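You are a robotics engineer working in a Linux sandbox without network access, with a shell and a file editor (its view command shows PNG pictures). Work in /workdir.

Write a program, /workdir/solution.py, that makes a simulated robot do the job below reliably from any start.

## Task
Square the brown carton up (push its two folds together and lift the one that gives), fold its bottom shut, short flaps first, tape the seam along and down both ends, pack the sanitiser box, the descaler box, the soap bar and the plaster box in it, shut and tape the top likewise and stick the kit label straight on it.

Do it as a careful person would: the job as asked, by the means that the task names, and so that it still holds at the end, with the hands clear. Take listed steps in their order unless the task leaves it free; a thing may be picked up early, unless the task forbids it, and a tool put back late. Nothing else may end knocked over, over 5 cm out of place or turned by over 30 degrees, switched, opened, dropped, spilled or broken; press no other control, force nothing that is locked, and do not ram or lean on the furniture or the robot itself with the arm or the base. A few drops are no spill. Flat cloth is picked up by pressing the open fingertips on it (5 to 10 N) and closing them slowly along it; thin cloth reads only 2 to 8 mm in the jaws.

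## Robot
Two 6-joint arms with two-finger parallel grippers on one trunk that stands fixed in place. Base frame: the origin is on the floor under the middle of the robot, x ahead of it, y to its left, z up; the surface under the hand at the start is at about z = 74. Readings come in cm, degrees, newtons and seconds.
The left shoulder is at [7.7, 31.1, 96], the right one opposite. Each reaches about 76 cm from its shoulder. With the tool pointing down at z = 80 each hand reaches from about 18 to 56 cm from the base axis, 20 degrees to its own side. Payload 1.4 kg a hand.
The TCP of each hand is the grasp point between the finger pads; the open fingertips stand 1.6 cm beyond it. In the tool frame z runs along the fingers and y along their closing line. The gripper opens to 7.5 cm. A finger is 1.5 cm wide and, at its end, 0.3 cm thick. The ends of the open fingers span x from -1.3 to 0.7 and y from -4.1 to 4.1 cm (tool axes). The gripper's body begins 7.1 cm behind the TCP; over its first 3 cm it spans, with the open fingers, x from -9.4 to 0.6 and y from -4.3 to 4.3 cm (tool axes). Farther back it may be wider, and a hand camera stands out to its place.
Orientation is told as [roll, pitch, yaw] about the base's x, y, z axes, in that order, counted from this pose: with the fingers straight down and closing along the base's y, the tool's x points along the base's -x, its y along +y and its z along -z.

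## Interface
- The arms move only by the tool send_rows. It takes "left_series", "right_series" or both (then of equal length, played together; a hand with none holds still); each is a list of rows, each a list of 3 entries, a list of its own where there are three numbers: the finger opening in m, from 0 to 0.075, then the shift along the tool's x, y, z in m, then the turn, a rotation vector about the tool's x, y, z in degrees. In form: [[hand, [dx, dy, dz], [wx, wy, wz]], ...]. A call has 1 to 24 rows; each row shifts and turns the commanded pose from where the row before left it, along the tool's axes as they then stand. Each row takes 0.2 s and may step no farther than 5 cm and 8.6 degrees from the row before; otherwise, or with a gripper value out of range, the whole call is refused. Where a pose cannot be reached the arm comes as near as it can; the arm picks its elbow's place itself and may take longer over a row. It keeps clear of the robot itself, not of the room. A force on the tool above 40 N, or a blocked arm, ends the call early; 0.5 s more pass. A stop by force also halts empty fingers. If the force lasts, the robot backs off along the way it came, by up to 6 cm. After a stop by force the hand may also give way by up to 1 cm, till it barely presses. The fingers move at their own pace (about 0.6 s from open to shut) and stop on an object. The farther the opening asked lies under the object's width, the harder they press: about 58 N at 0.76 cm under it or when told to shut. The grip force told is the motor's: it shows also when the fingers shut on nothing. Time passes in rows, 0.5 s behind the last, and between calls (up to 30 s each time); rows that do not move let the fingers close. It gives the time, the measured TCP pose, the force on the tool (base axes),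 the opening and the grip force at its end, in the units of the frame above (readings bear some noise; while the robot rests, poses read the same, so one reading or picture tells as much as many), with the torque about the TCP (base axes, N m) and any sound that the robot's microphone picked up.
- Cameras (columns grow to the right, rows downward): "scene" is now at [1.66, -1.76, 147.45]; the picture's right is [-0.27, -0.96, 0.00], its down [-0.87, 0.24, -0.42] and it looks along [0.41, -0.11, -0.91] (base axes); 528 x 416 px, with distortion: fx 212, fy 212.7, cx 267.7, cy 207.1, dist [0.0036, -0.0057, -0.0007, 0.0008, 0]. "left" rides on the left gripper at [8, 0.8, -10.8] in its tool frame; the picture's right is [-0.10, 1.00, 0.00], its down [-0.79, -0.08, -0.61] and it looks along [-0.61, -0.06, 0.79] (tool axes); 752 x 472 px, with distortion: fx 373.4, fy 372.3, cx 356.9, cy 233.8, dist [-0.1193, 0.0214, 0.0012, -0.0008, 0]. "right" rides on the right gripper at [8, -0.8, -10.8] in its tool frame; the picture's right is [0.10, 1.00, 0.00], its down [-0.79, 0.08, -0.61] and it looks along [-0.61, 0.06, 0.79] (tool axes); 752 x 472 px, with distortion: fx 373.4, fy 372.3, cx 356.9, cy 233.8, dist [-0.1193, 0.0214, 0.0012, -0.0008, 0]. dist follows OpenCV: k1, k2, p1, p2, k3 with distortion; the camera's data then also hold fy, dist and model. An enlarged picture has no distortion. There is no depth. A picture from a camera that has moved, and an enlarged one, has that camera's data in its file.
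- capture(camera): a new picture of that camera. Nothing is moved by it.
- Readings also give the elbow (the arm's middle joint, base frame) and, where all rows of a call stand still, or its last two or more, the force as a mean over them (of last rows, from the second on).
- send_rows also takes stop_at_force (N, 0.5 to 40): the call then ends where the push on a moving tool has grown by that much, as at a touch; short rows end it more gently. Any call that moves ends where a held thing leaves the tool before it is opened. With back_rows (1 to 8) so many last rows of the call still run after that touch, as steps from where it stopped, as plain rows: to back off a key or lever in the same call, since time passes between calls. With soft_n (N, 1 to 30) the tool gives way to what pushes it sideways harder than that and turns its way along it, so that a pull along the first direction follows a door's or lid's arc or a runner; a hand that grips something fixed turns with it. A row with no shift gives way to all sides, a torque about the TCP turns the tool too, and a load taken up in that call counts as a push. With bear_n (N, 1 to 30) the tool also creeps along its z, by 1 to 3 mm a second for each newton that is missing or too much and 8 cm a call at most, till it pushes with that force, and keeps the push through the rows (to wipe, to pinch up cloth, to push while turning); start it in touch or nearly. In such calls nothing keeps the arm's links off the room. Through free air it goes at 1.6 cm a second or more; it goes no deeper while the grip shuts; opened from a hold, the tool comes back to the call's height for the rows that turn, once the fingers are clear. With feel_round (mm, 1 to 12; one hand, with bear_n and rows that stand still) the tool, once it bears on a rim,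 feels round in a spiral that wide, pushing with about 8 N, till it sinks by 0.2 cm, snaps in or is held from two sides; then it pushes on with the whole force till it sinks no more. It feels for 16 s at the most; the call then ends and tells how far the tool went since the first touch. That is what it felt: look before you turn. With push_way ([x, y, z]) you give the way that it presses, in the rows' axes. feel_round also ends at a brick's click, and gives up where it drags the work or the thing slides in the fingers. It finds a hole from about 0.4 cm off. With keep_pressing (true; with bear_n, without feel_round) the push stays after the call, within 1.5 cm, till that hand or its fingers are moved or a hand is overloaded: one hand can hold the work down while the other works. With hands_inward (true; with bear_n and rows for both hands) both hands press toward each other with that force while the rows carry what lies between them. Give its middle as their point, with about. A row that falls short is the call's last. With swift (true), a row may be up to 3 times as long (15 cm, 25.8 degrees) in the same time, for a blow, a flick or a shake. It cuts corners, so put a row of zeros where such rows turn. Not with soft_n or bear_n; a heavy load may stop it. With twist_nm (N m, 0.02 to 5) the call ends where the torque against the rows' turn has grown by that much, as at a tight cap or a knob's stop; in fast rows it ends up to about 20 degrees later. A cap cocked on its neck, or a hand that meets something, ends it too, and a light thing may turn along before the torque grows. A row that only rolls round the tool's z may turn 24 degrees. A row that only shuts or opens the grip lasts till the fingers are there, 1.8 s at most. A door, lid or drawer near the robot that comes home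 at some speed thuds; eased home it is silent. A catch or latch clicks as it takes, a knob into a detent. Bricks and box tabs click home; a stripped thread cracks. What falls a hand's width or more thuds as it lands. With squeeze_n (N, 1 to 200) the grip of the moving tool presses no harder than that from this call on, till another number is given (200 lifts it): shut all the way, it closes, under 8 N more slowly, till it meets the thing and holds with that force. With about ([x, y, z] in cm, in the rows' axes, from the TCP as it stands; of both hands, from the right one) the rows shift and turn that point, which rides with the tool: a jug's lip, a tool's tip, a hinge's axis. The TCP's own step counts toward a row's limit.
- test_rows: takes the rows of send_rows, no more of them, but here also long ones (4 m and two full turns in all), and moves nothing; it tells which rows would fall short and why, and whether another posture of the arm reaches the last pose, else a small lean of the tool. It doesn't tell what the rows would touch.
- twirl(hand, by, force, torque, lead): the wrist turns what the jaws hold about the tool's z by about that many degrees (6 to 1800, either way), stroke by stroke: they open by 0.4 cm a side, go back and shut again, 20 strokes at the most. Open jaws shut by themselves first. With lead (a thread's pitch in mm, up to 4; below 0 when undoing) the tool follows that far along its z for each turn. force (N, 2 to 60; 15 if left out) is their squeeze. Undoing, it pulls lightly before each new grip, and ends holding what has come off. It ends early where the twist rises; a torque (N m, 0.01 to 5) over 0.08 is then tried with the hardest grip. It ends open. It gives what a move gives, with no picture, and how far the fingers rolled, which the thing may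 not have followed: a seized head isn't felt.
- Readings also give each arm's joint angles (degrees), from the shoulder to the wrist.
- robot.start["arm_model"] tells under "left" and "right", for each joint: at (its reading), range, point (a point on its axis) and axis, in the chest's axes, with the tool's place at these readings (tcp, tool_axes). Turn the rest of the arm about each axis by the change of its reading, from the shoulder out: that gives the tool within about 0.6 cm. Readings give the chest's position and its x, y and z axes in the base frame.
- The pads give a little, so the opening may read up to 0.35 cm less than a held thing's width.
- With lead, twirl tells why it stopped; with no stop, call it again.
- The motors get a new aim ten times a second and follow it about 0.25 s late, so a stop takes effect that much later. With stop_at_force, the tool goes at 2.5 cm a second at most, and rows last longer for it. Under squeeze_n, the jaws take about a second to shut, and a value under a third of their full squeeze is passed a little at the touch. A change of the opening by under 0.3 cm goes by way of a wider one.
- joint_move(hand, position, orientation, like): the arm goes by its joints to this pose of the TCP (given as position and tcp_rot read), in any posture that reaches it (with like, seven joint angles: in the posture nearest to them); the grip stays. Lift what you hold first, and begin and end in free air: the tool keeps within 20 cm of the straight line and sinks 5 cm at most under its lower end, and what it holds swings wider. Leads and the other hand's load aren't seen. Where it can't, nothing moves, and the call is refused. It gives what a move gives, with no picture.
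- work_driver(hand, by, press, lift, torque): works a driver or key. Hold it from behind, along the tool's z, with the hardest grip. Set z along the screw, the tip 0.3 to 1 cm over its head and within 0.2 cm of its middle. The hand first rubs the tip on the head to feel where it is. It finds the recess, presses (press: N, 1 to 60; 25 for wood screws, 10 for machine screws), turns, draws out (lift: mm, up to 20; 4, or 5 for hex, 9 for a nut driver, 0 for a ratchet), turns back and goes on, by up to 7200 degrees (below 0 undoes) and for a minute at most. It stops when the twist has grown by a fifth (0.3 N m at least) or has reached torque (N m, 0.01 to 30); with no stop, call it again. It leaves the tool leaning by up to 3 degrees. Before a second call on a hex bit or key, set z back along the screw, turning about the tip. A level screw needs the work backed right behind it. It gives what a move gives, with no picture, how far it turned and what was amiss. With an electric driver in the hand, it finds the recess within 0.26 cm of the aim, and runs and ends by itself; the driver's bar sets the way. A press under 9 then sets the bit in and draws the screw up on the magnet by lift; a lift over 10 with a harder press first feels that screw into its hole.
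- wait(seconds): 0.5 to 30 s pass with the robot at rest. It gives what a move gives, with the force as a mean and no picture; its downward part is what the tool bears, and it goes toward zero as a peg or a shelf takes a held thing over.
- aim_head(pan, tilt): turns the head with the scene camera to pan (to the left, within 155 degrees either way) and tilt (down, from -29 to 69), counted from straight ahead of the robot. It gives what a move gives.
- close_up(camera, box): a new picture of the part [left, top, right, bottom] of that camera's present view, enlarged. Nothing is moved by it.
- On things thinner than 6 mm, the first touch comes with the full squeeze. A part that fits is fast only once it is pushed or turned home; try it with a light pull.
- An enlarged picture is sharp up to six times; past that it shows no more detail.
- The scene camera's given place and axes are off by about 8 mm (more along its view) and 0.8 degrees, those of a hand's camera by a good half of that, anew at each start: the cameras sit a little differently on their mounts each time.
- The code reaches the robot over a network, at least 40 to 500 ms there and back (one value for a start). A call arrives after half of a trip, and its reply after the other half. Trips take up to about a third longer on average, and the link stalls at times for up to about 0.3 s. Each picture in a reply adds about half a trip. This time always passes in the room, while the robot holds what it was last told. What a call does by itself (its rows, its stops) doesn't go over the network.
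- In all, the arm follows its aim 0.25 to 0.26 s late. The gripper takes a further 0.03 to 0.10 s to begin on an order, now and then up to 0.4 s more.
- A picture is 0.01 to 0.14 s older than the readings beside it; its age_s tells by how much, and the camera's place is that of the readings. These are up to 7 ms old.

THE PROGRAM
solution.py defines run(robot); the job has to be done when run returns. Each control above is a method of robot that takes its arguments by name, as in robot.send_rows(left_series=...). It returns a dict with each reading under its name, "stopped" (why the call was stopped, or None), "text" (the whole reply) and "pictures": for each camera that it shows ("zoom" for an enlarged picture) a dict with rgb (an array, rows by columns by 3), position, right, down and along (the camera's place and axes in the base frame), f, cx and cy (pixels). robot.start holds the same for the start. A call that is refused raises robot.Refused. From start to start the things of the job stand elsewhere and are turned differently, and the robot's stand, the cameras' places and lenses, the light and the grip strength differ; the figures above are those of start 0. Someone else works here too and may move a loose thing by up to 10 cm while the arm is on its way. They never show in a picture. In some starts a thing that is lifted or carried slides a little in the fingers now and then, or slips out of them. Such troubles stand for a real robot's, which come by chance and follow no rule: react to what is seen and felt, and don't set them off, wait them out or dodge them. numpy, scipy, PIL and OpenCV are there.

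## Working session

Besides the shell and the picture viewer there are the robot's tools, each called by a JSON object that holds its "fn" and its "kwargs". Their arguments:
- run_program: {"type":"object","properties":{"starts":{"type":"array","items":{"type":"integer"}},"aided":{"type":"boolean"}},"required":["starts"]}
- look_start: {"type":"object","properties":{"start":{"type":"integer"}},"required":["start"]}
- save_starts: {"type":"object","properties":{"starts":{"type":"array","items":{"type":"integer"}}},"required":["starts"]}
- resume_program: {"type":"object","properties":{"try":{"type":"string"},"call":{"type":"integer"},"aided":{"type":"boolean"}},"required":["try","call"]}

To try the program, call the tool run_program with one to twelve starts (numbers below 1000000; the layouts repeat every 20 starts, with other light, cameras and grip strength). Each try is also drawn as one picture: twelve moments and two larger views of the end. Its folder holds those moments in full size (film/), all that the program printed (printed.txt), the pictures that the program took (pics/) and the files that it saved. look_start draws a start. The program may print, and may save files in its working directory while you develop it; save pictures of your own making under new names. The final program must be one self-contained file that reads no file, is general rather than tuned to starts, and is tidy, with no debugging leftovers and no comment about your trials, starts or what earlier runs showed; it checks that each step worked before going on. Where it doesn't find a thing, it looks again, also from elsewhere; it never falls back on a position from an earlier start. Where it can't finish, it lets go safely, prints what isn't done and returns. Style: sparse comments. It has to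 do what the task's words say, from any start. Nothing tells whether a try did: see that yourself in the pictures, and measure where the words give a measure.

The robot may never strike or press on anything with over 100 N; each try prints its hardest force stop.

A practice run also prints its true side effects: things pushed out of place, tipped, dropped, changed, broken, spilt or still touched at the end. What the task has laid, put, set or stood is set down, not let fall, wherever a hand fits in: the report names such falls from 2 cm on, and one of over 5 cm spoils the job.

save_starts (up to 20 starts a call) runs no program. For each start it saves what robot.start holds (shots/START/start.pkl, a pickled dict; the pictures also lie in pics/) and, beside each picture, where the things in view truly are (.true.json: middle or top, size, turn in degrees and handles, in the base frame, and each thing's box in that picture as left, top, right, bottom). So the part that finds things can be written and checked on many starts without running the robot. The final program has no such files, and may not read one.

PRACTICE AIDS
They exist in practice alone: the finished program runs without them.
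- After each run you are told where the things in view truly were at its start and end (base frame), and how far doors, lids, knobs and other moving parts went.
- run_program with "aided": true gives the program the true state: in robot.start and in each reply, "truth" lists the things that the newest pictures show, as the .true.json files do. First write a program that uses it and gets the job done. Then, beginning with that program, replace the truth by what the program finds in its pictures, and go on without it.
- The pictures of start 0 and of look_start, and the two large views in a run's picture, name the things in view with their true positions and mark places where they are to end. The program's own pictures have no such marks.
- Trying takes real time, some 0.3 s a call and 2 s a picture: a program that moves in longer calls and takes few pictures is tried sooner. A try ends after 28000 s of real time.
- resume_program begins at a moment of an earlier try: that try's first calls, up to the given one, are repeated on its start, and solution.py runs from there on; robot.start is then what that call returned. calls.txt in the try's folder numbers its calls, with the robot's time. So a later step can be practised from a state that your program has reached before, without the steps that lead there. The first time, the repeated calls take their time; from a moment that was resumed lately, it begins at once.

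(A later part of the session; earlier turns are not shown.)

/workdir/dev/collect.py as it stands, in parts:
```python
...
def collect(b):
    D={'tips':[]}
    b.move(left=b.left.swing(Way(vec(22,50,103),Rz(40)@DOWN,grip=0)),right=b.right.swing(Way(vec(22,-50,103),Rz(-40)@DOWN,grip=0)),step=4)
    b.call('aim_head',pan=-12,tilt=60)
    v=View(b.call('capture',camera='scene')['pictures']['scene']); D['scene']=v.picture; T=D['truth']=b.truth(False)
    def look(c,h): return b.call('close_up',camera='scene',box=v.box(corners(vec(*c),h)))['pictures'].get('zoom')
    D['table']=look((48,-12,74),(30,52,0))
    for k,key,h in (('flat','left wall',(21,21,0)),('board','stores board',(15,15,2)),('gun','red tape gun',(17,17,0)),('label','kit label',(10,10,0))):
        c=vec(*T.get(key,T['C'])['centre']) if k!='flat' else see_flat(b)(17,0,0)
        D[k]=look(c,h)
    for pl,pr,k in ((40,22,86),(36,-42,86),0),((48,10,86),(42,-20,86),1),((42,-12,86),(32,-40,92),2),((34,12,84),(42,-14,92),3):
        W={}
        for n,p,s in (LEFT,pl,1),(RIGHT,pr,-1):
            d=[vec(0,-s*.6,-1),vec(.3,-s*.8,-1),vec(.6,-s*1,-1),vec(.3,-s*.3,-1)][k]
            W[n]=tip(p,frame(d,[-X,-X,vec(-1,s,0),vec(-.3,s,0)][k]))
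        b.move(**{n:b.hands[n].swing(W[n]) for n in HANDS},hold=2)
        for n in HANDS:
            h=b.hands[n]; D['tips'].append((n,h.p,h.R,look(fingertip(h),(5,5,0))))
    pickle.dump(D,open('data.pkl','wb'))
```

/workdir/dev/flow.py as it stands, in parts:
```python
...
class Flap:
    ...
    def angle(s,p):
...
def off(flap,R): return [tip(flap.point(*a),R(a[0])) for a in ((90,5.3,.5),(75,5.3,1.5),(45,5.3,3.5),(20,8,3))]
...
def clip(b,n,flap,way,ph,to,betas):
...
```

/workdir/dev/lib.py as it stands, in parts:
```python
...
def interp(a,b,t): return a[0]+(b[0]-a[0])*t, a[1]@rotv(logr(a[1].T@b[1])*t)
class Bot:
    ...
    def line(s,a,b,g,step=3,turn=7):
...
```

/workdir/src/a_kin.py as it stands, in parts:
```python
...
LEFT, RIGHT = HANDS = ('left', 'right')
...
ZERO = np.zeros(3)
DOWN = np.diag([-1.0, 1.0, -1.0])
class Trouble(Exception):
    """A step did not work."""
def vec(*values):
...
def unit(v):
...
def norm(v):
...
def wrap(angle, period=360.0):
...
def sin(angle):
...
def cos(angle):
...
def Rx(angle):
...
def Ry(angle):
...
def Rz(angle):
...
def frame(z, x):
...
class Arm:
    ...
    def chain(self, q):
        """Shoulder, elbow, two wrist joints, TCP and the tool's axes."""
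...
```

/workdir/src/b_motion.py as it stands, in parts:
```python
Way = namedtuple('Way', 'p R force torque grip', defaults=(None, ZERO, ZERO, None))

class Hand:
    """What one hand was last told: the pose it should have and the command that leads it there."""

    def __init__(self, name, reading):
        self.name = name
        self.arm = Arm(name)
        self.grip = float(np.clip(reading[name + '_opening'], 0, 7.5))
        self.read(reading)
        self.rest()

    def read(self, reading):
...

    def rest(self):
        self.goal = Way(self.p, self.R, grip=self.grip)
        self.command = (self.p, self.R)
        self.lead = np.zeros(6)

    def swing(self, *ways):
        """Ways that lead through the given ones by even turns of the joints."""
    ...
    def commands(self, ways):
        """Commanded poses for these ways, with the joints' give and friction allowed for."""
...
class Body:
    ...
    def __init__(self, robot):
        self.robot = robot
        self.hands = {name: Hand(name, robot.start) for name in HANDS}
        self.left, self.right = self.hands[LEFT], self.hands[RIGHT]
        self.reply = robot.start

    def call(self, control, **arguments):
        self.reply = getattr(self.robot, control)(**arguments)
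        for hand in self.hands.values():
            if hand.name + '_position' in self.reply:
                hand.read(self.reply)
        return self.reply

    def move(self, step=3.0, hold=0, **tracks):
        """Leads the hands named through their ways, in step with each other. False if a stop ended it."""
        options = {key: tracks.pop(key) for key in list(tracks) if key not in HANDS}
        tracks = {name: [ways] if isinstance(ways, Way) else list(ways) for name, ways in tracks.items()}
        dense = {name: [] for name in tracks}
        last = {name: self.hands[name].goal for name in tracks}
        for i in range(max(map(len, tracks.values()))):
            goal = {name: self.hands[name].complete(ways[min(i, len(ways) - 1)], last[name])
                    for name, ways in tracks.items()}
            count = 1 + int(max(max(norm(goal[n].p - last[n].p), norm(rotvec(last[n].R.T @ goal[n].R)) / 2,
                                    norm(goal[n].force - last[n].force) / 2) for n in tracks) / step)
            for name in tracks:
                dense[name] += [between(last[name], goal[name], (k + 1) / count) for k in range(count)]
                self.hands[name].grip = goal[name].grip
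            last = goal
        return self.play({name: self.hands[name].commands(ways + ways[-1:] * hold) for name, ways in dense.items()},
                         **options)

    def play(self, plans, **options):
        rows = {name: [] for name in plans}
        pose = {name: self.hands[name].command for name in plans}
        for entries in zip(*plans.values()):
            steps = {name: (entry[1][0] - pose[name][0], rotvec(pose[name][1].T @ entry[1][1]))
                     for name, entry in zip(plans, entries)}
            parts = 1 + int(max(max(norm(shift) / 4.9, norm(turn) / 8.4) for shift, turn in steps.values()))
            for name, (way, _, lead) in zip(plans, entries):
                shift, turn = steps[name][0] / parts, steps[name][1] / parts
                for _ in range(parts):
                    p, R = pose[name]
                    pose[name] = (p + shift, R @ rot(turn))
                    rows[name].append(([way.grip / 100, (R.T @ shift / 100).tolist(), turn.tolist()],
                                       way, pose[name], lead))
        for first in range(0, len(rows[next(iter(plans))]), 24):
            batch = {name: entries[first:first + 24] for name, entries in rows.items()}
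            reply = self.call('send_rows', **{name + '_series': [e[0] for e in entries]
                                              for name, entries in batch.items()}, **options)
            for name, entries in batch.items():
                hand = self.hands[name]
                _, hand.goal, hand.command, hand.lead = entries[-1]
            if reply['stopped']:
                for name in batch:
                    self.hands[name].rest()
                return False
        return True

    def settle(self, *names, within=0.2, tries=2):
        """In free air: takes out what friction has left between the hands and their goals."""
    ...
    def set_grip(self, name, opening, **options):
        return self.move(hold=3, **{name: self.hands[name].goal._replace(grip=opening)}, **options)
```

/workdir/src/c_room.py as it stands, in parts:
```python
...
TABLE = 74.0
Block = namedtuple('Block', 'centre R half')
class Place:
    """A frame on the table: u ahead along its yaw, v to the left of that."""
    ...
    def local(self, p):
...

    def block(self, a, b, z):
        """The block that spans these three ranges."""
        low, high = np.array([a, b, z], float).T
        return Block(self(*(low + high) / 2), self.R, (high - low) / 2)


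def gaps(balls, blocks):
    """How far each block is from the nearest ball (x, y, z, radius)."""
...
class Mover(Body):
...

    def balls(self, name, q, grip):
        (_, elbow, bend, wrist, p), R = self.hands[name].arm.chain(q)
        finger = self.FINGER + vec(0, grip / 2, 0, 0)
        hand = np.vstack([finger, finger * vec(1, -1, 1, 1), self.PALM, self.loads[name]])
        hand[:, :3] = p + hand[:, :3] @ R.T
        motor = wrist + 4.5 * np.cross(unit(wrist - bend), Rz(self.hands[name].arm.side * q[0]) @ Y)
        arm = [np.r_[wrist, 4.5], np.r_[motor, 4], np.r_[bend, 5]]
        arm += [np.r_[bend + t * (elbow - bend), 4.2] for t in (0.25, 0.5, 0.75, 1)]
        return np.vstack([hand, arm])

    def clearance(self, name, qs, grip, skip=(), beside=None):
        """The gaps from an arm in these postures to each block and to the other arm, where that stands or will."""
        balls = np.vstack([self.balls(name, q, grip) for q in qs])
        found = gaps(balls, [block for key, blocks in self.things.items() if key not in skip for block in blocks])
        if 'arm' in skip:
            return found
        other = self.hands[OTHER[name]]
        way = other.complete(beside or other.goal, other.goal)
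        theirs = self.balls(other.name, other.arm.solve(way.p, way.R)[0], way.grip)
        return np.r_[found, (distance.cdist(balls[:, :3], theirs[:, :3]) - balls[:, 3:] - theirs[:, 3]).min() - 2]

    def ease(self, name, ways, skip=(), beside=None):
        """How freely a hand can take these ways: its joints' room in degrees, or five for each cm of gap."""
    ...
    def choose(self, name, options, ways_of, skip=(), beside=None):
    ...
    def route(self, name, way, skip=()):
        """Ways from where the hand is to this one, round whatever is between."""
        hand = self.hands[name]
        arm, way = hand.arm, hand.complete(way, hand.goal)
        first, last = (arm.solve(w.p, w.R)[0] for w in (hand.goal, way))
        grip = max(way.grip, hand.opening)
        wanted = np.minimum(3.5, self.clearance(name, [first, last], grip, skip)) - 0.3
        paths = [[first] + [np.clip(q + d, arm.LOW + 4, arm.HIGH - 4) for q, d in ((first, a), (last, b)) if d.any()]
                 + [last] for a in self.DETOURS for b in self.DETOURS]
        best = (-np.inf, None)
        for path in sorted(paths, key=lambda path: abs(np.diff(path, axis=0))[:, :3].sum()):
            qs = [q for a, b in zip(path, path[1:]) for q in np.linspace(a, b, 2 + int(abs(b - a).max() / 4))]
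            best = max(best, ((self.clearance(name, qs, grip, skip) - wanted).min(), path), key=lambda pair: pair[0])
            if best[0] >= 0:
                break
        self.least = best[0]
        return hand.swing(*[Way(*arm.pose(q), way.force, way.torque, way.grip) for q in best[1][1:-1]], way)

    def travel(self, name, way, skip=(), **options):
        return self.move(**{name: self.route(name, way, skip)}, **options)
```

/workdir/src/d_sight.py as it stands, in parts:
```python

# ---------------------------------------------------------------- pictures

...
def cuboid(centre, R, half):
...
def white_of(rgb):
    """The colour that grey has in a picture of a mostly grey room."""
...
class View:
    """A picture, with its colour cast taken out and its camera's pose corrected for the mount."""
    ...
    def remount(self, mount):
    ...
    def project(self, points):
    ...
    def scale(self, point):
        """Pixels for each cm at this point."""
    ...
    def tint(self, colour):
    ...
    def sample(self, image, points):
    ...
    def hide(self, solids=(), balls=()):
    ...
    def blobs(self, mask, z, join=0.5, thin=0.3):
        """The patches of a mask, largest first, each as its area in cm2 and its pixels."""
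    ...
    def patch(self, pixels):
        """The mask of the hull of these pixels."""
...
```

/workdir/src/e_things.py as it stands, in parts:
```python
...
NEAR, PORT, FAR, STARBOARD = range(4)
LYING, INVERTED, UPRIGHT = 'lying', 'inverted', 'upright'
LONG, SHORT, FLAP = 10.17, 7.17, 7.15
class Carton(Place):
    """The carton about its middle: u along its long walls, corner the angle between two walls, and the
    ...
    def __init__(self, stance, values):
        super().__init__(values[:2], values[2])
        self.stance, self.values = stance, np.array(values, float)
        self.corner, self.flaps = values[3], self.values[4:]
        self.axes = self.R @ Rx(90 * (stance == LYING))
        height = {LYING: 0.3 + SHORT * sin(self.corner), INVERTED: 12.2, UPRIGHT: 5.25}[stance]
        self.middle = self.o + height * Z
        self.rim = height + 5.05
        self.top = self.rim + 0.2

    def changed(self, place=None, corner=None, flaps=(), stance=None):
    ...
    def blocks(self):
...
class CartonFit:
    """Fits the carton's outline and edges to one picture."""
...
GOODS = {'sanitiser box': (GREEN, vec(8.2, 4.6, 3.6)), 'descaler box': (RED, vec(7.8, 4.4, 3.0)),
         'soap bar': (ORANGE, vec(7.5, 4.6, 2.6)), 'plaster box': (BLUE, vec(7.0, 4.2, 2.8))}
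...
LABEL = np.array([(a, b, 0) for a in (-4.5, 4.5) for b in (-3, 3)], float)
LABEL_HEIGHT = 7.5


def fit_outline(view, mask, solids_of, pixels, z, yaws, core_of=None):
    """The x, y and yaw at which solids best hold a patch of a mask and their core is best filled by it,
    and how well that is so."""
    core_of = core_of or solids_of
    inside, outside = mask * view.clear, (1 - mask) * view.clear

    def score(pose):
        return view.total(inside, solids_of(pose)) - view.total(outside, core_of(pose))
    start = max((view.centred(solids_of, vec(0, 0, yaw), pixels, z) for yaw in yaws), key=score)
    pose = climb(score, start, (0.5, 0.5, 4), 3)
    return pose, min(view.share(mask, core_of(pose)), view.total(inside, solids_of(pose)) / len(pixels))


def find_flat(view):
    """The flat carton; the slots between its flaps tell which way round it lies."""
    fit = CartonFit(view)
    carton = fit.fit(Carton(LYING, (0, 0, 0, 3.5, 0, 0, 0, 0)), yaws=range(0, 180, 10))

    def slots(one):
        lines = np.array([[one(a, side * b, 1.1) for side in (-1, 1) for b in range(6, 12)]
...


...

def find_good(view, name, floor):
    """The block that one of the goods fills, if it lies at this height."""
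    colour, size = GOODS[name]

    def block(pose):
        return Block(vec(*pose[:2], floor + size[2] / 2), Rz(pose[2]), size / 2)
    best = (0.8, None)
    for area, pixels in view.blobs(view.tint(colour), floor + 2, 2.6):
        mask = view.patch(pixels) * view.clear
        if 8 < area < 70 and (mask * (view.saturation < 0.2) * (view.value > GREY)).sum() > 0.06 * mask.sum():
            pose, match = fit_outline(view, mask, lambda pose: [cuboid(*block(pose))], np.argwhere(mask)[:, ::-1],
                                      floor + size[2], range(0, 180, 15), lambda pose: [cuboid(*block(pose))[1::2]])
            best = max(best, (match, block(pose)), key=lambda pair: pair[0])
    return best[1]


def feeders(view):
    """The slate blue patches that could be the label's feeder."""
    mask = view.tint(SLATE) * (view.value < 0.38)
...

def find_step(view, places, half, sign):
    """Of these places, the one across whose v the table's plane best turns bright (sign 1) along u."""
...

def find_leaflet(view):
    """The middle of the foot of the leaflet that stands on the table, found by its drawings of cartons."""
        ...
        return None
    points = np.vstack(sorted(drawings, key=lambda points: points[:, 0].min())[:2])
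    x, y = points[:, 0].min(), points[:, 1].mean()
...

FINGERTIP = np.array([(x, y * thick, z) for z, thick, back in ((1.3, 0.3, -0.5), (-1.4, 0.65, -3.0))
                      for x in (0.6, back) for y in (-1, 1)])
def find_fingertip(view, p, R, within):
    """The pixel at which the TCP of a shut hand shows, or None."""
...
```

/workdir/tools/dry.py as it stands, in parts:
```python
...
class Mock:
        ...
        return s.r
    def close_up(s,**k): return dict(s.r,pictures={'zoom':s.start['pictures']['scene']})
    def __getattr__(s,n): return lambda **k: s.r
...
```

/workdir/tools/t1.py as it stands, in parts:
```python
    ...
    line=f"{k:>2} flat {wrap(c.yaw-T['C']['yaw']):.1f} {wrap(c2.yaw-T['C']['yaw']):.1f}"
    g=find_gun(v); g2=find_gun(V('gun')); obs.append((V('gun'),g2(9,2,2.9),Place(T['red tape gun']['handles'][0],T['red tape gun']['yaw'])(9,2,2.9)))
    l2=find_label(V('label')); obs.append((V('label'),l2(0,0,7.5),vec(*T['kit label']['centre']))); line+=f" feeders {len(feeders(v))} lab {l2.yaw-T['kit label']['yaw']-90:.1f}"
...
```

View /workdir/view/a.png

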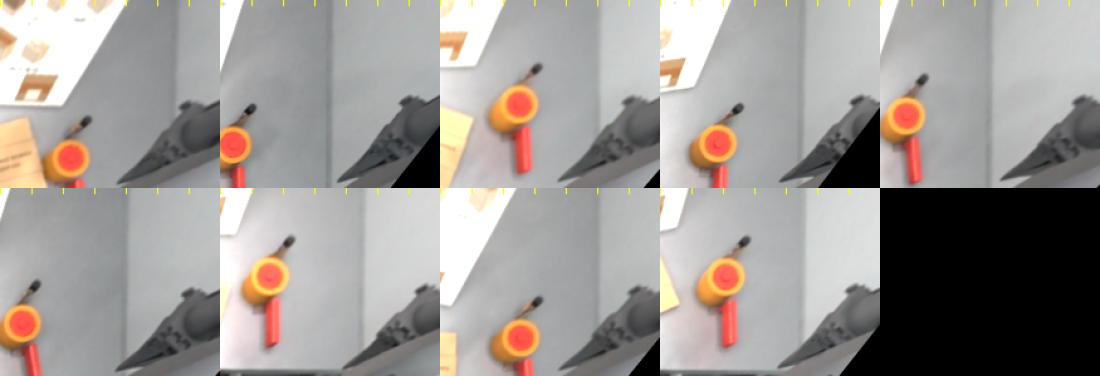

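```bash
cd /workdir
python3 - <<'EOF'
s=open('src/e_things.py').read()
s=s.replace('''def fit_outline(''','''class Good(Place):
    """One of the goods, lying with its length along u at some height over the table."""

    def __init__(self, name, origin, yaw, floor):
        super().__init__(origin, yaw)
        self.name, self.floor, self.size = name, floor, GOODS[name][1]
        self.middle = self(0, 0, floor + self.size[2] / 2)
        self.shape = Block(self.middle, self.R, self.size / 2)


def fit_outline(''',1)
a=s.index('def find_good('); b=s.index('def feeders(')
s=s[:a]+'''def find_good(view, name, floor):
    colour, size = GOODS[name]
    z = TABLE + floor + size[2]

    def corners(pose):
        return cuboid(*Good(name, pose, pose[2], floor).shape)
    best = (0.8, None)
    for area, pixels in view.blobs(view.tint(colour), z, 2.6):
        mask = view.patch(pixels) * view.clear
        if 8 < area < 70 and (mask * (view.saturation < 0.2) * (view.value > GREY)).sum() > 0.06 * mask.sum():
            pose, match = fit_outline(view, mask, lambda pose: [corners(pose)], np.argwhere(mask)[:, ::-1], z,
                                      range(0, 180, 15), lambda pose: [corners(pose)[1::2]])
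            best = max(best, (match, Good(name, pose, pose[2], floor)), key=lambda pair: pair[0])
    return best[1]


'''+s[b:]
a=s.index('def find_step('); b=s.index('def find_leaflet(')
s=s[:a]+'''def find_step(view, places, half):
    """Of these places, the one along whose v the table's plane most clearly turns brighter toward u."""
    across = np.linspace(-half, half, 40)[:, None]

    def contrast(place):
        near, far = (place(a, 0) + across * place.v for a in (-0.7, 0.7))
        seen = view.sample(view.clear, near) * view.sample(view.clear, far)
        return np.mean(seen * np.clip(view.sample(view.light, far) - view.sample(view.light, near), -0.2, 0.2))
    best = max(places, key=contrast)
    return best if contrast(best) > 0.06 else None


def find_edge(view, carton):
    """The table's front edge; the robot's own stand hides one that is very near."""
    places = [Place((x, carton.o[1]), yaw) for x in np.arange(20, carton.o[0] - 7, 0.5) for yaw in range(-6, 7, 2)]
    return (places and find_step(view, places, 30)) or Place((19, 0), 0)


def find_wall(view, gun):
    """The foot of the wall to the right of the gun; where none shows, one is taken to be near."""
    places = [Place((60, y), yaw) for y in gun.o[1] - np.arange(14, 45, 0.5) for yaw in range(-96, -83, 2)]
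    return find_step(view, places, 14) or Place((60, gun.o[1] - 25), -90)


'''+s[b:]
a=s.index('    points = np.vstack(sorted(drawings'); b=s.index('FINGERTIP = ')
s=s[:a]+'''    lowest = sorted(drawings, key=lambda points: points[:, 0].min())[:2]
    x, y = lowest[0][:, 0].min(), 0.93 * np.mean([points[:, 1].mean() for points in lowest])
    places = [Place((x - back, y), yaw) for back in np.arange(-3, 9, 0.5) for yaw in range(-30, 31, 2)]
    return find_step(view, places, 16) or Place((x - 4, y), 0)


'''+s[b:]
s=s.replace("self.top = self.rim + 0.2","self.top = self.rim + 0.25")
open('src/e_things.py','w').write(s)
s=open('src/b_motion.py').read()
s=s.replace('''in step with each other. False if a stop ended it."""''','''in step with each other."""''')
s=s.replace('''        return self.play({name: self.hands[name].commands(ways + ways[-1:] * hold) for name, ways in dense.items()},
                         **options)''','''        self.play({name: self.hands[name].commands(ways + ways[-1:] * hold) for name, ways in dense.items()},
                  **options)''')
s=s.replace('''                return False
        return True
''','''                raise Trouble(f"a move was stopped: {reply['stopped']}")
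''')
s=s.replace("        return self.move(hold=3,","        self.move(hold=3,")
s=s.replace('''        self.reply = robot.start

    def call(self, control, **arguments):
        self.reply = getattr(self.robot, control)(**arguments)
''','''        self.reply = robot.start
        self.sounds = ''

    def call(self, control, **arguments):
        try:
            self.reply = getattr(self.robot, control)(**arguments)
        except self.robot.Refused as refusal:
            raise Trouble(f'{control} was refused: {refusal}') from None
        self.sounds += ''.join(line for line in self.reply['text'].splitlines() if line.startswith('heard'))
''')
s=s.replace('''

class Hand:''','''

def tip(point, R, force=ZERO, grip=None):
    """The way that has the fingertips at a point, pressing with a force."""
    reach = 1.4 * R[:, 2]
    return Way(point - reach, R, force, np.cross(reach, force), grip)


def lean(toward, angle, x):
    """Tool axes that point down, the fingertips ahead toward one side by this angle."""
    return frame(unit(toward) * sin(angle) - Z * cos(angle), x)


def raised(way, by):
    return way._replace(p=way.p + by * Z)


class Hand:''')
s=s.replace('''    def rest(self):''','''    @property
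    def fingertip(self):
        return self.p + 1.4 * self.R[:, 2]

    def rest(self):''')
open('src/b_motion.py','w').write(s)
s=open('src/c_room.py').read()
s=s.replace("        self.least = best[0]\n","").replace("        return self.move(**{name: self.route","        self.move(**{name: self.route")
s=s.replace('''    def balls(self''','''    def blocks(self, skip=()):
        return [block for key, blocks in self.things.items() if key not in skip for block in blocks]

    def gap(self, points, skip=()):
        """How near these points come to a thing that is on or by the table."""
        points = np.reshape(points, (-1, 3))
        return gaps(np.c_[points, np.zeros(len(points))], self.blocks(('table', *skip))).min()

    def balls(self''',1)
s=s.replace("gaps(balls, [block for key, blocks in self.things.items() if key not in skip for block in blocks])","gaps(balls, self.blocks(skip))")
s=s.replace('''    def block(self, a, b, z):''','''    def outline(self, a, b, z=0.5):
        """Points round the rectangle that spans these two ranges."""
        corners = [self(a[i], b[j], z) for i, j in ((0, 0), (0, 1), (1, 1), (1, 0), (0, 0))]
        return np.vstack([np.linspace(p, q, 9) for p, q in zip(corners, corners[1:])])

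    def toward(self, other, t):
        return Place(self.o + t * (other.o - self.o), self.yaw + t * wrap(other.yaw - self.yaw))

    def block(self, a, b, z):''')
open('src/c_room.py','w').write(s)
EOF
cat > src/f_watch.py <<'EOF'


# ---------------------------------------------------------------- looking

class Watcher(Mover):
    """The robot with its cameras and what it has last seen."""

    PARK = {LEFT: Way(vec(25, 47, 103), Rz(30) @ DOWN), RIGHT: Way(vec(25, -47, 103), Rz(-30) @ DOWN)}
    PLATE = cuboid(vec(0, 0, 86), np.eye(3), vec(16.5, 31, 3.5))
    HAND_EYE, HAND_GAZE = vec(8, 0, -10.8), frame(vec(-0.61, 0, 0.79), X)
    REGIONS = [(vec(46, -14, TABLE), vec(28, 56, 0)), (vec(42, 16, TABLE), vec(24, 32, 4)),
               (vec(50, -52, TABLE), vec(26, 40, 0))]

    def __init__(self, robot):
        super().__init__(robot)
        self.mount, self.white, self.whole = np.zeros(6), 255.0, None
        self.carton = self.gun = self.label = self.edge = None
        self.goods = {}
        self.match = 1.0

    def park(self, *names):
        for name in names or HANDS:
            if norm(self.hands[name].goal.p - self.PARK[name].p) > 0.5:
                self.travel(name, self.PARK[name], step=4)

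    def look(self, centre, half):
        """An enlarged picture from the head, with the robot itself blanked out."""
        box = self.whole.box(cuboid(centre, np.eye(3), half * np.ones(3)))
        view = View(self.call('close_up', camera='scene', box=box)['pictures']['zoom'], self.mount, self.white)
        view.hide([self.PLATE])
        for name, hand in self.hands.items():
            shoulder, elbow = hand.arm.chain(hand.q)[0][:2]
            view.hide(balls=self.balls(name, hand.q, hand.opening) + vec(0, 0, 0, 1.1))
            view.hide(balls=np.c_[np.linspace(shoulder, elbow, 6), np.full(6, 5.5)])
        return view

    def glance(self, name, target):
        """A picture from a hand's camera, taken from above a point."""
        eye = vec(np.clip(target[0] - 6, 28, 42), target[1], TABLE + 34)
        axes = [frame(target - eye, X) @ Rz(roll) @ self.HAND_GAZE.T for roll in range(0, 360, 30)]
        ways = [Way(eye - R @ self.HAND_EYE, R, grip=7.5) for R in axes]
        self.travel(name, self.choose(name, ways, lambda way: [way]), hold=2)
        height, width = self.robot.start['pictures'][name]['rgb'].shape[:2]
        picture = self.call('close_up', camera=name, box=[0, 0, width, height])['pictures']['zoom']
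        self.park(name)
        return View(picture, white=white_of(picture['rgb']))

    def sweep(self):
        """Pictures of the whole table, first from the head and then from the hands."""
        self.park()
        for region in self.REGIONS:
            yield self.look(*region)
        for name, x, y in (LEFT, 30, 5), (LEFT, 50, 10), (LEFT, 36, 32), (RIGHT, 42, -20), (RIGHT, 42, -52):
            yield self.glance(name, vec(x, y, TABLE))

    def seek(self, what, find, half, last=None, views=()):
        """Finds a thing where it last was or else anywhere on the table, and then looks at it closely."""
        found = find(self.look(last.o + 3 * Z, half)) if last else None
        if found and norm(found.o - last.o) < 3:
            return found
        for view in itertools.chain(views, self.sweep()):
            found = find(view)
            if found:
                return find(self.look(found.o + 3 * Z, half)) or found
        raise Trouble(f'the {what} was not found')

    def calibrate(self):
        """Corrects the head camera's pose until it shows the fingertips where the arms tell they are."""
        seen = []
        for spots in (((38, 26, 87), (34, -44, 87)), ((44, 8, 87), (42, -22, 87)), ((36, 0, 94), (36, -30, 95)),
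                      ((42, 18, 92), (42, -36, 87)), ((32, 12, 87), (32, -18, 90))):
            self.move(hold=2, **{name: hand.swing(tip(vec(*spot), frame(vec(0.1, 0.75 * hand.arm.side, -1), -X), grip=0))
                                 for (name, hand), spot in zip(self.hands.items(), spots)})
            for hand in self.hands.values():
                view = self.look(hand.fingertip, vec(6, 6, 0))
                pixel = find_fingertip(view, hand.p, hand.R, 3.5)
                if pixel is not None:
                    seen.append((view, pixel, hand.p))

            def misses(mount):
                return np.concatenate([(view.remount(mount).project(p) - pixel) / view.scale(p) / 0.25
                                       for view, pixel, p in seen] + [mount / vec(0.6, 0.6, 0.9, 0.7, 0.7, 0.7)])
            self.mount = optimize.least_squares(misses, self.mount, loss='soft_l1').x
            if (np.hypot(*misses(self.mount)[:-6].reshape(-1, 2).T) < 2.5).sum() >= 6:
                break
        if len(seen) < 4:
            raise Trouble('the fingertips were not found in the pictures')

    def survey(self):
        self.move(**{name: hand.swing(self.PARK[name]) for name, hand in self.hands.items()})
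        self.call('aim_head', pan=-12, tilt=60)
        picture = self.call('capture', camera='scene')['pictures']['scene']
        self.white = white_of(picture['rgb'])
        self.whole = View(picture)
        self.calibrate()
        self.whole.remount(self.mount)
        self.park()
        table, left, right = (self.look(*region) for region in self.REGIONS)
        self.see_flat([table])
        self.see_gun([right, table])
        self.see_label([left, table])
        for name in GOODS:
            self.see_good(name, BOARD, [left, table])
        self.edge = find_edge(table, self.carton)
        self.things['wall'] = [find_wall(right, self.gun).block((0, 30), (-80, 80), (0, 120))]
        table.hide([cuboid(block.centre, block.R, block.half + 1.5) for key in ('carton', 'gun', *GOODS)
                    for block in self.things[key]])
        leaflet = find_leaflet(table)
        if leaflet:
            axes = leaflet.R @ Ry(22)
            self.things['leaflet'] = [Block(leaflet.o + axes @ vec(5, 0, 15), axes, vec(5, 22.5, 16))]

    def keep(self, carton):
        self.carton, self.things['carton'] = carton, carton.blocks()
        return carton

    def see_flat(self, views=()):
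        self.match = 0.95
        return self.keep(self.seek('flat carton', find_flat, vec(21, 21, 0), self.carton, views))

    def see_carton(self, *guesses, flaps=(), corners=()):
        """Fits the carton anew, as whichever of the guesses suits it best."""
        guesses = guesses or [self.carton]
        for half, turns in (19, (0,)), (32, range(-80, 100, 20)):
            fit = CartonFit(self.look(guesses[0].middle, vec(half, half, 6)))
            carton = max((fit.fit(guess, flaps, corners, guess.yaw + vec(*turns)) for guess in guesses), key=fit.score)
            self.match = fit.match(carton)
            if self.match > 0.86:
                return self.keep(carton) if half < 20 else self.refit(carton, flaps)
            self.park()
        raise Trouble('the carton does not look as it should')

    def refit(self, carton, flaps):
        return self.keep(CartonFit(self.look(carton.middle, vec(19, 19, 6))).fit(carton, flaps))

    def confirm_carton(self):
        """Just before a touch: the carton must still be where it was seen."""
        fit = CartonFit(self.look(self.carton.middle, vec(21, 21, 6)))
        if fit.match(self.carton) < self.match - 0.07:
            now = fit.fit(self.carton, yaws=[self.carton.yaw])
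            if norm(now.o - self.carton.o) > 1.2 or abs(now.yaw - self.carton.yaw) > 6:
                raise Trouble('the carton has been moved')

    def confirm(self, what, find, place, half):
        """Just before a grasp: a thing that shows must not be elsewhere than it was."""
        now = find(self.look(place.o + 3 * Z, half + vec(8, 8, 0)))
        if now and norm(now.o - place.o) > 1.5:
            raise Trouble(f'the {what} has been moved')

    def keep_gun(self, gun):
        self.gun = gun
        self.things['gun'] = [gun.block((-6.2, 7), (-1.5, 1.5), (0, 4.6)), gun.block((7, 18.2), (-3, 8), (0, 5.8)),
                              gun.block((18, 24.6), (-4.6, 1), (0, 5.4))]
        return gun

    def see_gun(self, views=()):
        return self.keep_gun(self.seek('tape gun', find_gun, vec(20, 20, 0), self.gun, views))

    def see_label(self, views=()):
        self.label = self.seek('label', find_label, vec(12, 12, 5), self.label, views)
        self.things['feeder'] = [self.label.block((-2.2, 9.8), (-6, 6), (0, LABEL_HEIGHT))]
        return self.label

    def keep_good(self, good):
        self.goods[good.name], self.things[good.name] = good, [good.shape]
        return good

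    def see_good(self, name, floor, views=()):
        return self.keep_good(self.seek(name, lambda view: find_good(view, name, floor), vec(9, 9, 0),
                                        self.goods.get(name), views))


class Worker(Watcher):
    """Tries steps again, with the hands brought clear in between."""

    def __init__(self, robot):
        super().__init__(robot)
        self.rescue = None

    def insist(self, step, *arguments, tries=3):
        for attempt in range(1, tries + 1):
            try:
                return step(*arguments)
            except Trouble as trouble:
                print(f"{step.__name__.replace('_', ' ')}, try {attempt}: {trouble}")
                self.back_off()
        raise Trouble(f"'{step.__name__.replace('_', ' ')}' failed {tries} times")

    def back_off(self):
        """Sets down what is carried, lets go and parks, as far as each of these can be done."""
        rescue, self.rescue = self.rescue, None
        for action, *arguments in ((self.relax,), (rescue or self.relax,), (self.withdraw, LEFT), (self.withdraw, RIGHT),
                                   (self.park, LEFT), (self.park, RIGHT)):
            with contextlib.suppress(Trouble):
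                action(*arguments)

    def relax(self):
        self.move(step=1.5, **{name: Way(hand.p, hand.R, 0 * Z if hand.goal.force[2] < 0 else hand.goal.force * Z)
                               for name, hand in self.hands.items()})

    def withdraw(self, name):
        hand = self.hands[name]
        self.loads[name] = self.loads[name][:0]
        if self.clearance(name, [hand.q], hand.opening, ('arm', 'stand')).min() < 4:
            self.set_grip(name, min(7.5, hand.opening + 1.5))
            self.move(step=1.5, **{name: Way(hand.p - 6 * hand.R[:, 2] + 2 * Z)})

    def go(self, name, ways, **options):
        self.move(**{name: ways}, **options)
EOF
sed -i '1i import contextlib\nimport itertools' src/a_kin.py
sed -i 's/^LABEL_HEIGHT = 7.5/LABEL_HEIGHT = 7.5\nBOARD = 0.8/' src/e_things.py
cat > src/g_tube.py <<'EOF'


# ---------------------------------------------------------------- from the flat carton to a standing tube

def left_fold(flat):
    return Place(flat(-LONG - 7, 0), flat.yaw)


class Squarer(Worker):
    """Squares the flat carton up and stands it on its top end."""

    FLAT = Place((46, -17), -82)
    HOLDING = Rz(-45) @ Ry(-30) @ DOWN

    def __init__(self, robot):
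        super().__init__(robot)
        self.spot = None

    def room(self, points, skip=()):
        """How near points come to the things, the board under the goods included."""
        board = [Block(good.o, good.R, good.size / 2 + vec(2.4, 2.4, 0)) for good in self.goods.values()
                 if good.floor == BOARD and good.name in self.things]
        points = np.reshape(points, (-1, 3))
        near = gaps(np.c_[points, np.zeros(len(points))], board).min() if board else np.inf
        return min(near, self.gap(points, skip))

    def inside(self, points):
        """How far the outermost of these points lies behind the table's front edge."""
        return self.edge.local(points)[..., 0].min()

    @staticmethod
    def wedge(at):
        way = Rz(-20) @ at.v
        return lean(way, 50, Rz(90) @ way)

    def flat_ease(self, flat):
        """How freely a flat carton that lay here could be squared up."""
        at, skip = left_fold(flat), ('table', 'carton', 'arm')
        free = min(5 * self.inside(at(22, -14.5)), 5 * self.room(flat.outline((-17.3, 17.3), (-12.2, 12.2)), skip) + 2)
        if free < -10:
            return free - 20
        left = [tip(at(17, 1, 1), self.HOLDING), tip(at(17.3, -10.2, 0.3), self.wedge(at)),
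                tip(at(12, -14, 8), self.wedge(at))]
        right = [tip(at(22, -13.7, 0), lean(at.v, 0, -at.u)), tip(at(22, -12, 0), lean(at.v, 38, -at.u)),
                 tip(at(35.5, -4, 0), lean(-at.u, 20, -at.v)), tip(at(8, -4, 8), lean(-at.u, 20, -at.v))]
        return min(free, self.ease(LEFT, left, skip), self.ease(RIGHT, right, skip))

    def best_flat(self):
        places = [Place((x, y), yaw) for x in range(36, 51, 2) for y in range(-36, -7, 2) for yaw in (-92, -83, -74)]
        return max(places, key=lambda place: min(9, self.flat_ease(place)) - 0.1 * norm(place.o - self.FLAT.o)
                   - 0.1 * abs(place.yaw - self.FLAT.yaw))

    def lay_out(self):
        """Slides the flat carton to where both hands can work on it."""
        self.park()
        self.see_flat()
        goal = self.best_flat()
        for _ in range(6):
            if abs(wrap(self.carton.yaw - self.FLAT.yaw)) < 16 and self.flat_ease(self.carton) > min(
                    7, self.flat_ease(goal) - 4):
                return
            self.slide(goal)
            self.see_flat()
        if norm(self.carton.o - goal.o) > 2.5 or abs(wrap(self.carton.yaw - goal.yaw)) > 8:
            raise Trouble('the flat carton does not slide into place')

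    def slide(self, goal):
        """One stroke toward a place, with two fingertips pressed on the flat carton."""
        flat, skip = self.carton, ('table', 'carton', 'arm')

        def path(bulge):
            return [Place(place.o + bulge * sin(180 * t), place.yaw) for t in np.linspace(0, 1, 13)
                    for place in [flat.toward(goal, t)]]

        def free(bulge):
            gap = [min(self.room(place.outline((-17.3, 17.3), (-12.2, 12.2)), skip), self.inside(place.o) - 8, 2)
                   for place in path(bulge)]
            return min(gap[2:-1]) + np.mean(gap) - 0.03 * norm(bulge)
        places = path(max((vec(x, y, 0) for x in range(-12, 7, 3) for y in range(-9, 10, 3)), key=free))
        places = [place for place in places if abs(place.yaw - flat.yaw) < 58]
        middle = places[len(places) // 2]

        def ways(name, spot, angle, press=0.0):
            toward = middle(*spot) - self.hands[name].arm.base
            R = lean(vec(*toward[:2], 0) + 25 * self.hands[name].arm.side * Y, angle, -X)
            points = [place(*spot, 0.9) for place in places]
            drags = [0.45 * press * unit(b - a + 1e-9) for a, b in zip(points, points[1:])]
            return [tip(point, R, drag - press * Z, 0) for point, drag in zip(points, [ZERO] + drags)]

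        def worth(name, spot, angle):
            track = ways(name, spot, angle)
            return (min(10, self.ease(name, track[::3] + track[-1:], skip), 3 * self.inside([w.p for w in track]) - 3)
                    - 0.08 * angle - 0.25 * norm(middle(*spot) - middle.o + 8 * self.hands[name].arm.side * Y))
        spots = [(a, b) for a in (-14, -10, -6, 2, 6, 10, 14) for b in (-9, -4, 0, 4, 9)]
        best = {name: {spot: max((worth(name, spot, angle), angle) for angle in (20, 30, 42)) for spot in spots}
                for name in HANDS}
        pairs = [(a, b) for a in spots for b in spots if (middle(*a) - middle(*b))[1] > 11
                 and all((place(*a) - place(*b))[1] > 8 for place in places)]
        pair = max(pairs, key=lambda pair: min(best[LEFT][pair[0]][0], best[RIGHT][pair[1]][0])
                   + 0.2 * (best[LEFT][pair[0]][0] + best[RIGHT][pair[1]][0]))
        tracks = {name: ways(name, spot, best[name][spot][1], 7) for name, spot in zip(HANDS, pair)}
        for name, track in tracks.items():
            self.travel(name, Way(track[0].p + 3 * Z, track[0].R, grip=0))
        self.confirm_carton()
        self.move(step=1, hold=1, **{name: [Way(track[0].p), track[0]] for name, track in tracks.items()})
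        self.move(step=1.2, hold=2, **{name: track[1:] for name, track in tracks.items()})
        self.move(step=1.5, **{name: [Way(hand.p), Way(hand.p + 5 * Z)] for name, hand in self.hands.items()})
        self.keep(flat.changed(places[-1]))
        self.park()

    def crack(self):
        """Bends the upper long flap of the bottom end up, so that a finger can pin the one below it."""
        self.lay_out()
        at = left_fold(self.carton)
        push = unit(at(17, 1) - at(22, -12))

        def hold(force):
            return tip(at(17, 1, 1.2), self.HOLDING, -11 * Z - force * push)

        def finger(b, z, angle, force=ZERO):
            return tip(at(22, b, z), lean(at.v, angle, -at.u), force, 0)

        def lifting(angle):
            along, up = np.interp(angle, (0, 35, 65), (5, 3, 2)), np.interp(angle, (0, 13, 80), (0, 3.5, 7))
            force = along * (push * cos(angle) - Z * sin(angle)) + up * (push * sin(angle) + Z * cos(angle))
            return finger(-5 - 6.8 * cos(angle), 0.3 + 6.8 * sin(angle), 38, force)
        self.travel(LEFT, tip(at(17, 1, 4), self.HOLDING, grip=0))
        self.travel(RIGHT, finger(-13.7, 3, 0), hold=2)
        self.settle(*HANDS)
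        self.confirm_carton()
        self.move(left=tip(at(17, 1, 1), self.HOLDING), right=finger(-13.7, 0, 0, -Z), step=1)
        self.move(left=[hold(0), hold(3)], step=0.7)
        self.move(right=[finger(-12.3, 0, 0, -Z), finger(-12.2, 0, 0, 3 * push - Z)], step=0.5)
        self.move(right=finger(-11.9, 0, 38, 5 * push), step=1)
        self.move(right=[lifting(angle) for angle in (6, 13, 20, 28, 36, 44)], step=0.7)
        self.call('wait', seconds=3)
        self.move(right=finger(-12.5, 3.6, 38), step=1)
        self.move(left=[tip(at(17, 1, 1), self.HOLDING), tip(at(10, 0, 8), self.HOLDING)],
                  right=tip(at(25, -14, 8), lean(at.v, 25, -at.u)), step=2)
        self.park()
        if self.see_carton(self.carton.changed(flaps={PORT: -25}), flaps={PORT: (-60, 0)}).flaps[PORT] > -14:
            raise Trouble('the flap did not come up')

    def square(self):
        """Pins the lower layer, pushes the right fold toward the left one and lifts it, past square and back."""
        self.park()
        carton = self.see_carton(flaps={PORT: (-60, 0)}, corners=(3.5, 25, 50, 70, 90))
        if carton.corner > 80:
            return
        at = Place(carton(-10 - SHORT * cos(carton.corner), 0), carton.yaw)
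        wedge, push = self.wedge(at), unit(at(17.3, -9) - at(34, -4))

        def pin(force=ZERO):
            return tip(at(17.3, -10.2, 0.3), wedge, force - 12 * Z)

        def leaning(angle):
            return lean(-at.u, angle, -at.v)

        def lifting(angle, effort=1.0):
            up, along = push * sin(angle) + Z * cos(angle), push * cos(angle) - Z * sin(angle)
            force = np.interp(angle, (0, 45, 90), (5, 4, 1)) * along + np.interp(angle, (0, 25, 135), (1, 3, 4)) * up
            if angle < 95:
                point = at(20 + 14 * cos(angle) + np.interp(angle, (0, 60), (0, 0.4)), -4,
                           0.35 + 14 * sin(angle) - np.interp(angle, (0, 15, 90), (0.5, 1, 1.5)))
            else:
                point = at(20 + 12.5 * cos(angle) + 0.6 * sin(angle), -4, 0.35 + 12.5 * sin(angle) - 0.6 * cos(angle))
            return tip(point, leaning(np.interp(angle, (0, 60, 100), (20, 10, 20))), effort * force, 0)
        if carton.corner < 12:
            first = [tip(at(35.5, -4, 4), leaning(20), grip=0), tip(at(35.5, -4, 0.1), leaning(20)),
                     tip(at(34, -4, 0.1), leaning(20), 5 * push)]
        else:
            start = lifting(carton.corner, 0)
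            first = [start._replace(p=start.p + 3 * at.u + 2 * Z), start._replace(p=start.p + at.u), start]
        self.travel(LEFT, tip(at(12, -14, 8), wedge, grip=0))
        self.travel(RIGHT, first[0])
        self.move(left=tip(at(17, -13.5, 2.2), wedge), right=first[0])
        self.settle(*HANDS)
        self.confirm_carton()
        self.move(left=[tip(at(17.3, -10.2, 1), wedge), pin(10 * Z)], right=first[1], step=1)
        self.move(left=pin(), step=1)
        self.move(left=pin(-3 * push), right=first[2], step=0.5)
        self.move(right=[lifting(angle) for angle in (10, 25, 45, 65, 85, 100, 115, 128, 137) if angle > carton.corner],
                  step=0.8)
        self.call('wait', seconds=5)
        self.move(right=[lifting(angle, 0) for angle in (128, 115, 100, 85, 75)], step=0.8)
        self.move(left=[tip(at(17.3, -10.2, 0.6), wedge), tip(at(16, -15, 4), wedge)], step=1)
        self.keep(carton.changed(Place(at(10, 0), at.yaw), 90))
        self.park()
        if self.see_carton(flaps={PORT: (-60, 0)}, corners=(3.5, 25, 50, 70, 90, 105)).corner < 80:
            raise Trouble('the carton has not come square')

    def choose_spot(self):
        """Where the carton will stand: in good reach of both hands, with room round it."""
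        def worth(spot):
            skip = ('carton', 'gun', 'stand')
            free = min(self.room(spot.outline((-12, 12), (-9, 9)), skip) - 1,
                       self.gap(spot.outline((-14, 4), (-9, 15), 5), skip),
                       self.gap(spot.outline((0, 20), (-4, 4), 8), skip),
                       self.inside(spot(-7.5, 0)))
            return 3 * min(free, 1.5) - 0.3 * norm(spot.o - vec(43, -18, TABLE))
        spots = [Place((x, y), np.interp(y, (-26, -17), (-31, -24))) for x in range(38, 49) for y in range(-27, -14)]
        self.spot = max(spots, key=worth)

    def stand(self):
        """Takes the tube by its bent flap and stands it, bottom end up, on the spot."""
        self.park()
        standing = Carton(INVERTED, (*self.spot.o[:2], self.spot.yaw, 90, *self.carton.flaps))
        guesses = [self.carton, standing if self.carton.stance == LYING else self.carton.changed(stance=LYING)]
        tube = self.see_carton(*guesses, flaps={PORT: (-60, 0)})
        if tube.stance == INVERTED:
            return
        out = Z * cos(tube.flaps[PORT]) - Y * sin(tube.flaps[PORT])
        pinch = vec(-2 + SHORT * cos(tube.corner), SHORT, 5.05) + 4.6 * out
        corners = cuboid(ZERO, np.eye(3), vec(10.4, 7.4, 12.2))

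        def poses(lift):
            between = []
            for t in np.linspace(0, 1, 9):
                place = tube.toward(standing, t)
                R = place.R @ Rx(90 - 90 * t)
                between.append((place(0, 0, lift - (corners @ R[2]).min()), R))
            return [(tube.middle, tube.axes)] + between + [(standing.middle, standing.axes)]
        path = max(map(poses, (2, 4, 6, 9)),
                   key=lambda path: min(1.5, self.room([p + corners @ R.T for p, R in path[2:-2]], ('carton',))))

        def ways(slant):
            axes = frame(X * sin(slant) - out * cos(slant), -X)
            held = [Way(p + R @ pinch, R @ axes, grip=0) for p, R in path]
            return ([held[0]._replace(p=held[0].p - 6 * held[0].R[:, 2], grip=4)] + held
                    + [held[-1]._replace(p=held[-1].p - 5 * held[-1].R[:, 2], grip=3)])
        name, slant = max(itertools.product(HANDS, (60, 50, 40, 30, 20, 0)),
                          key=lambda option: self.ease(option[0], ways(option[1]), ('carton', 'arm')))
        before, first, *carried, last, after = ways(slant)
        self.travel(name, before)
        self.confirm_carton()
        self.go(name, first._replace(grip=4), step=1.5, hold=2)
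        self.settle(name)
        self.set_grip(name, 0, squeeze_n=200)
        self.go(name, carried, step=2, hold=2)
        self.settle(name)
        self.go(name, raised(last, -0.4), step=0.7, hold=2)
        self.set_grip(name, 3)
        self.go(name, after, step=1.5)
        self.keep(standing)
        self.park()
        if self.see_carton(standing, tube, flaps={PORT: (-60, 0)}).stance != INVERTED:
            raise Trouble('the tube does not stand')
EOF
python3 - <<'EOF'
# check that the new pinch equals the old one
exec(open('/workdir/dev/off.py').read())
def pinch(end,side,splay,beta,along,flip,r=4.6):
    out=end*Y*cos(splay)+side*Z*sin(splay)
    z=-out*cos(beta)+X*sin(beta); y=flip*np.cross(out,X)
    return vec(along,end*5.05,side*7.17)+r*out,np.column_stack([np.cross(y,z),y,z])
p,R=pinch(-1,1,22,40,-2,1); out=Z*cos(-22)-Y*sin(-22)
print(p,Rx(90)@(vec(-2,SHORT,5.05)+4.6*out)); print(R,Rx(90)@frame(X*sin(40)-out*cos(40),-X))
EOF
```

```text
[-2.   -9.32  8.89] [-2.   -9.32  8.89]
[[-0.77 -0.    0.64]
 [ 0.6   0.37  0.71]
 [-0.24  0.93 -0.29]] [[-0.77 -0.    0.64]
 [ 0.6   0.37  0.71]
 [-0.24  0.93 -0.29]]
```

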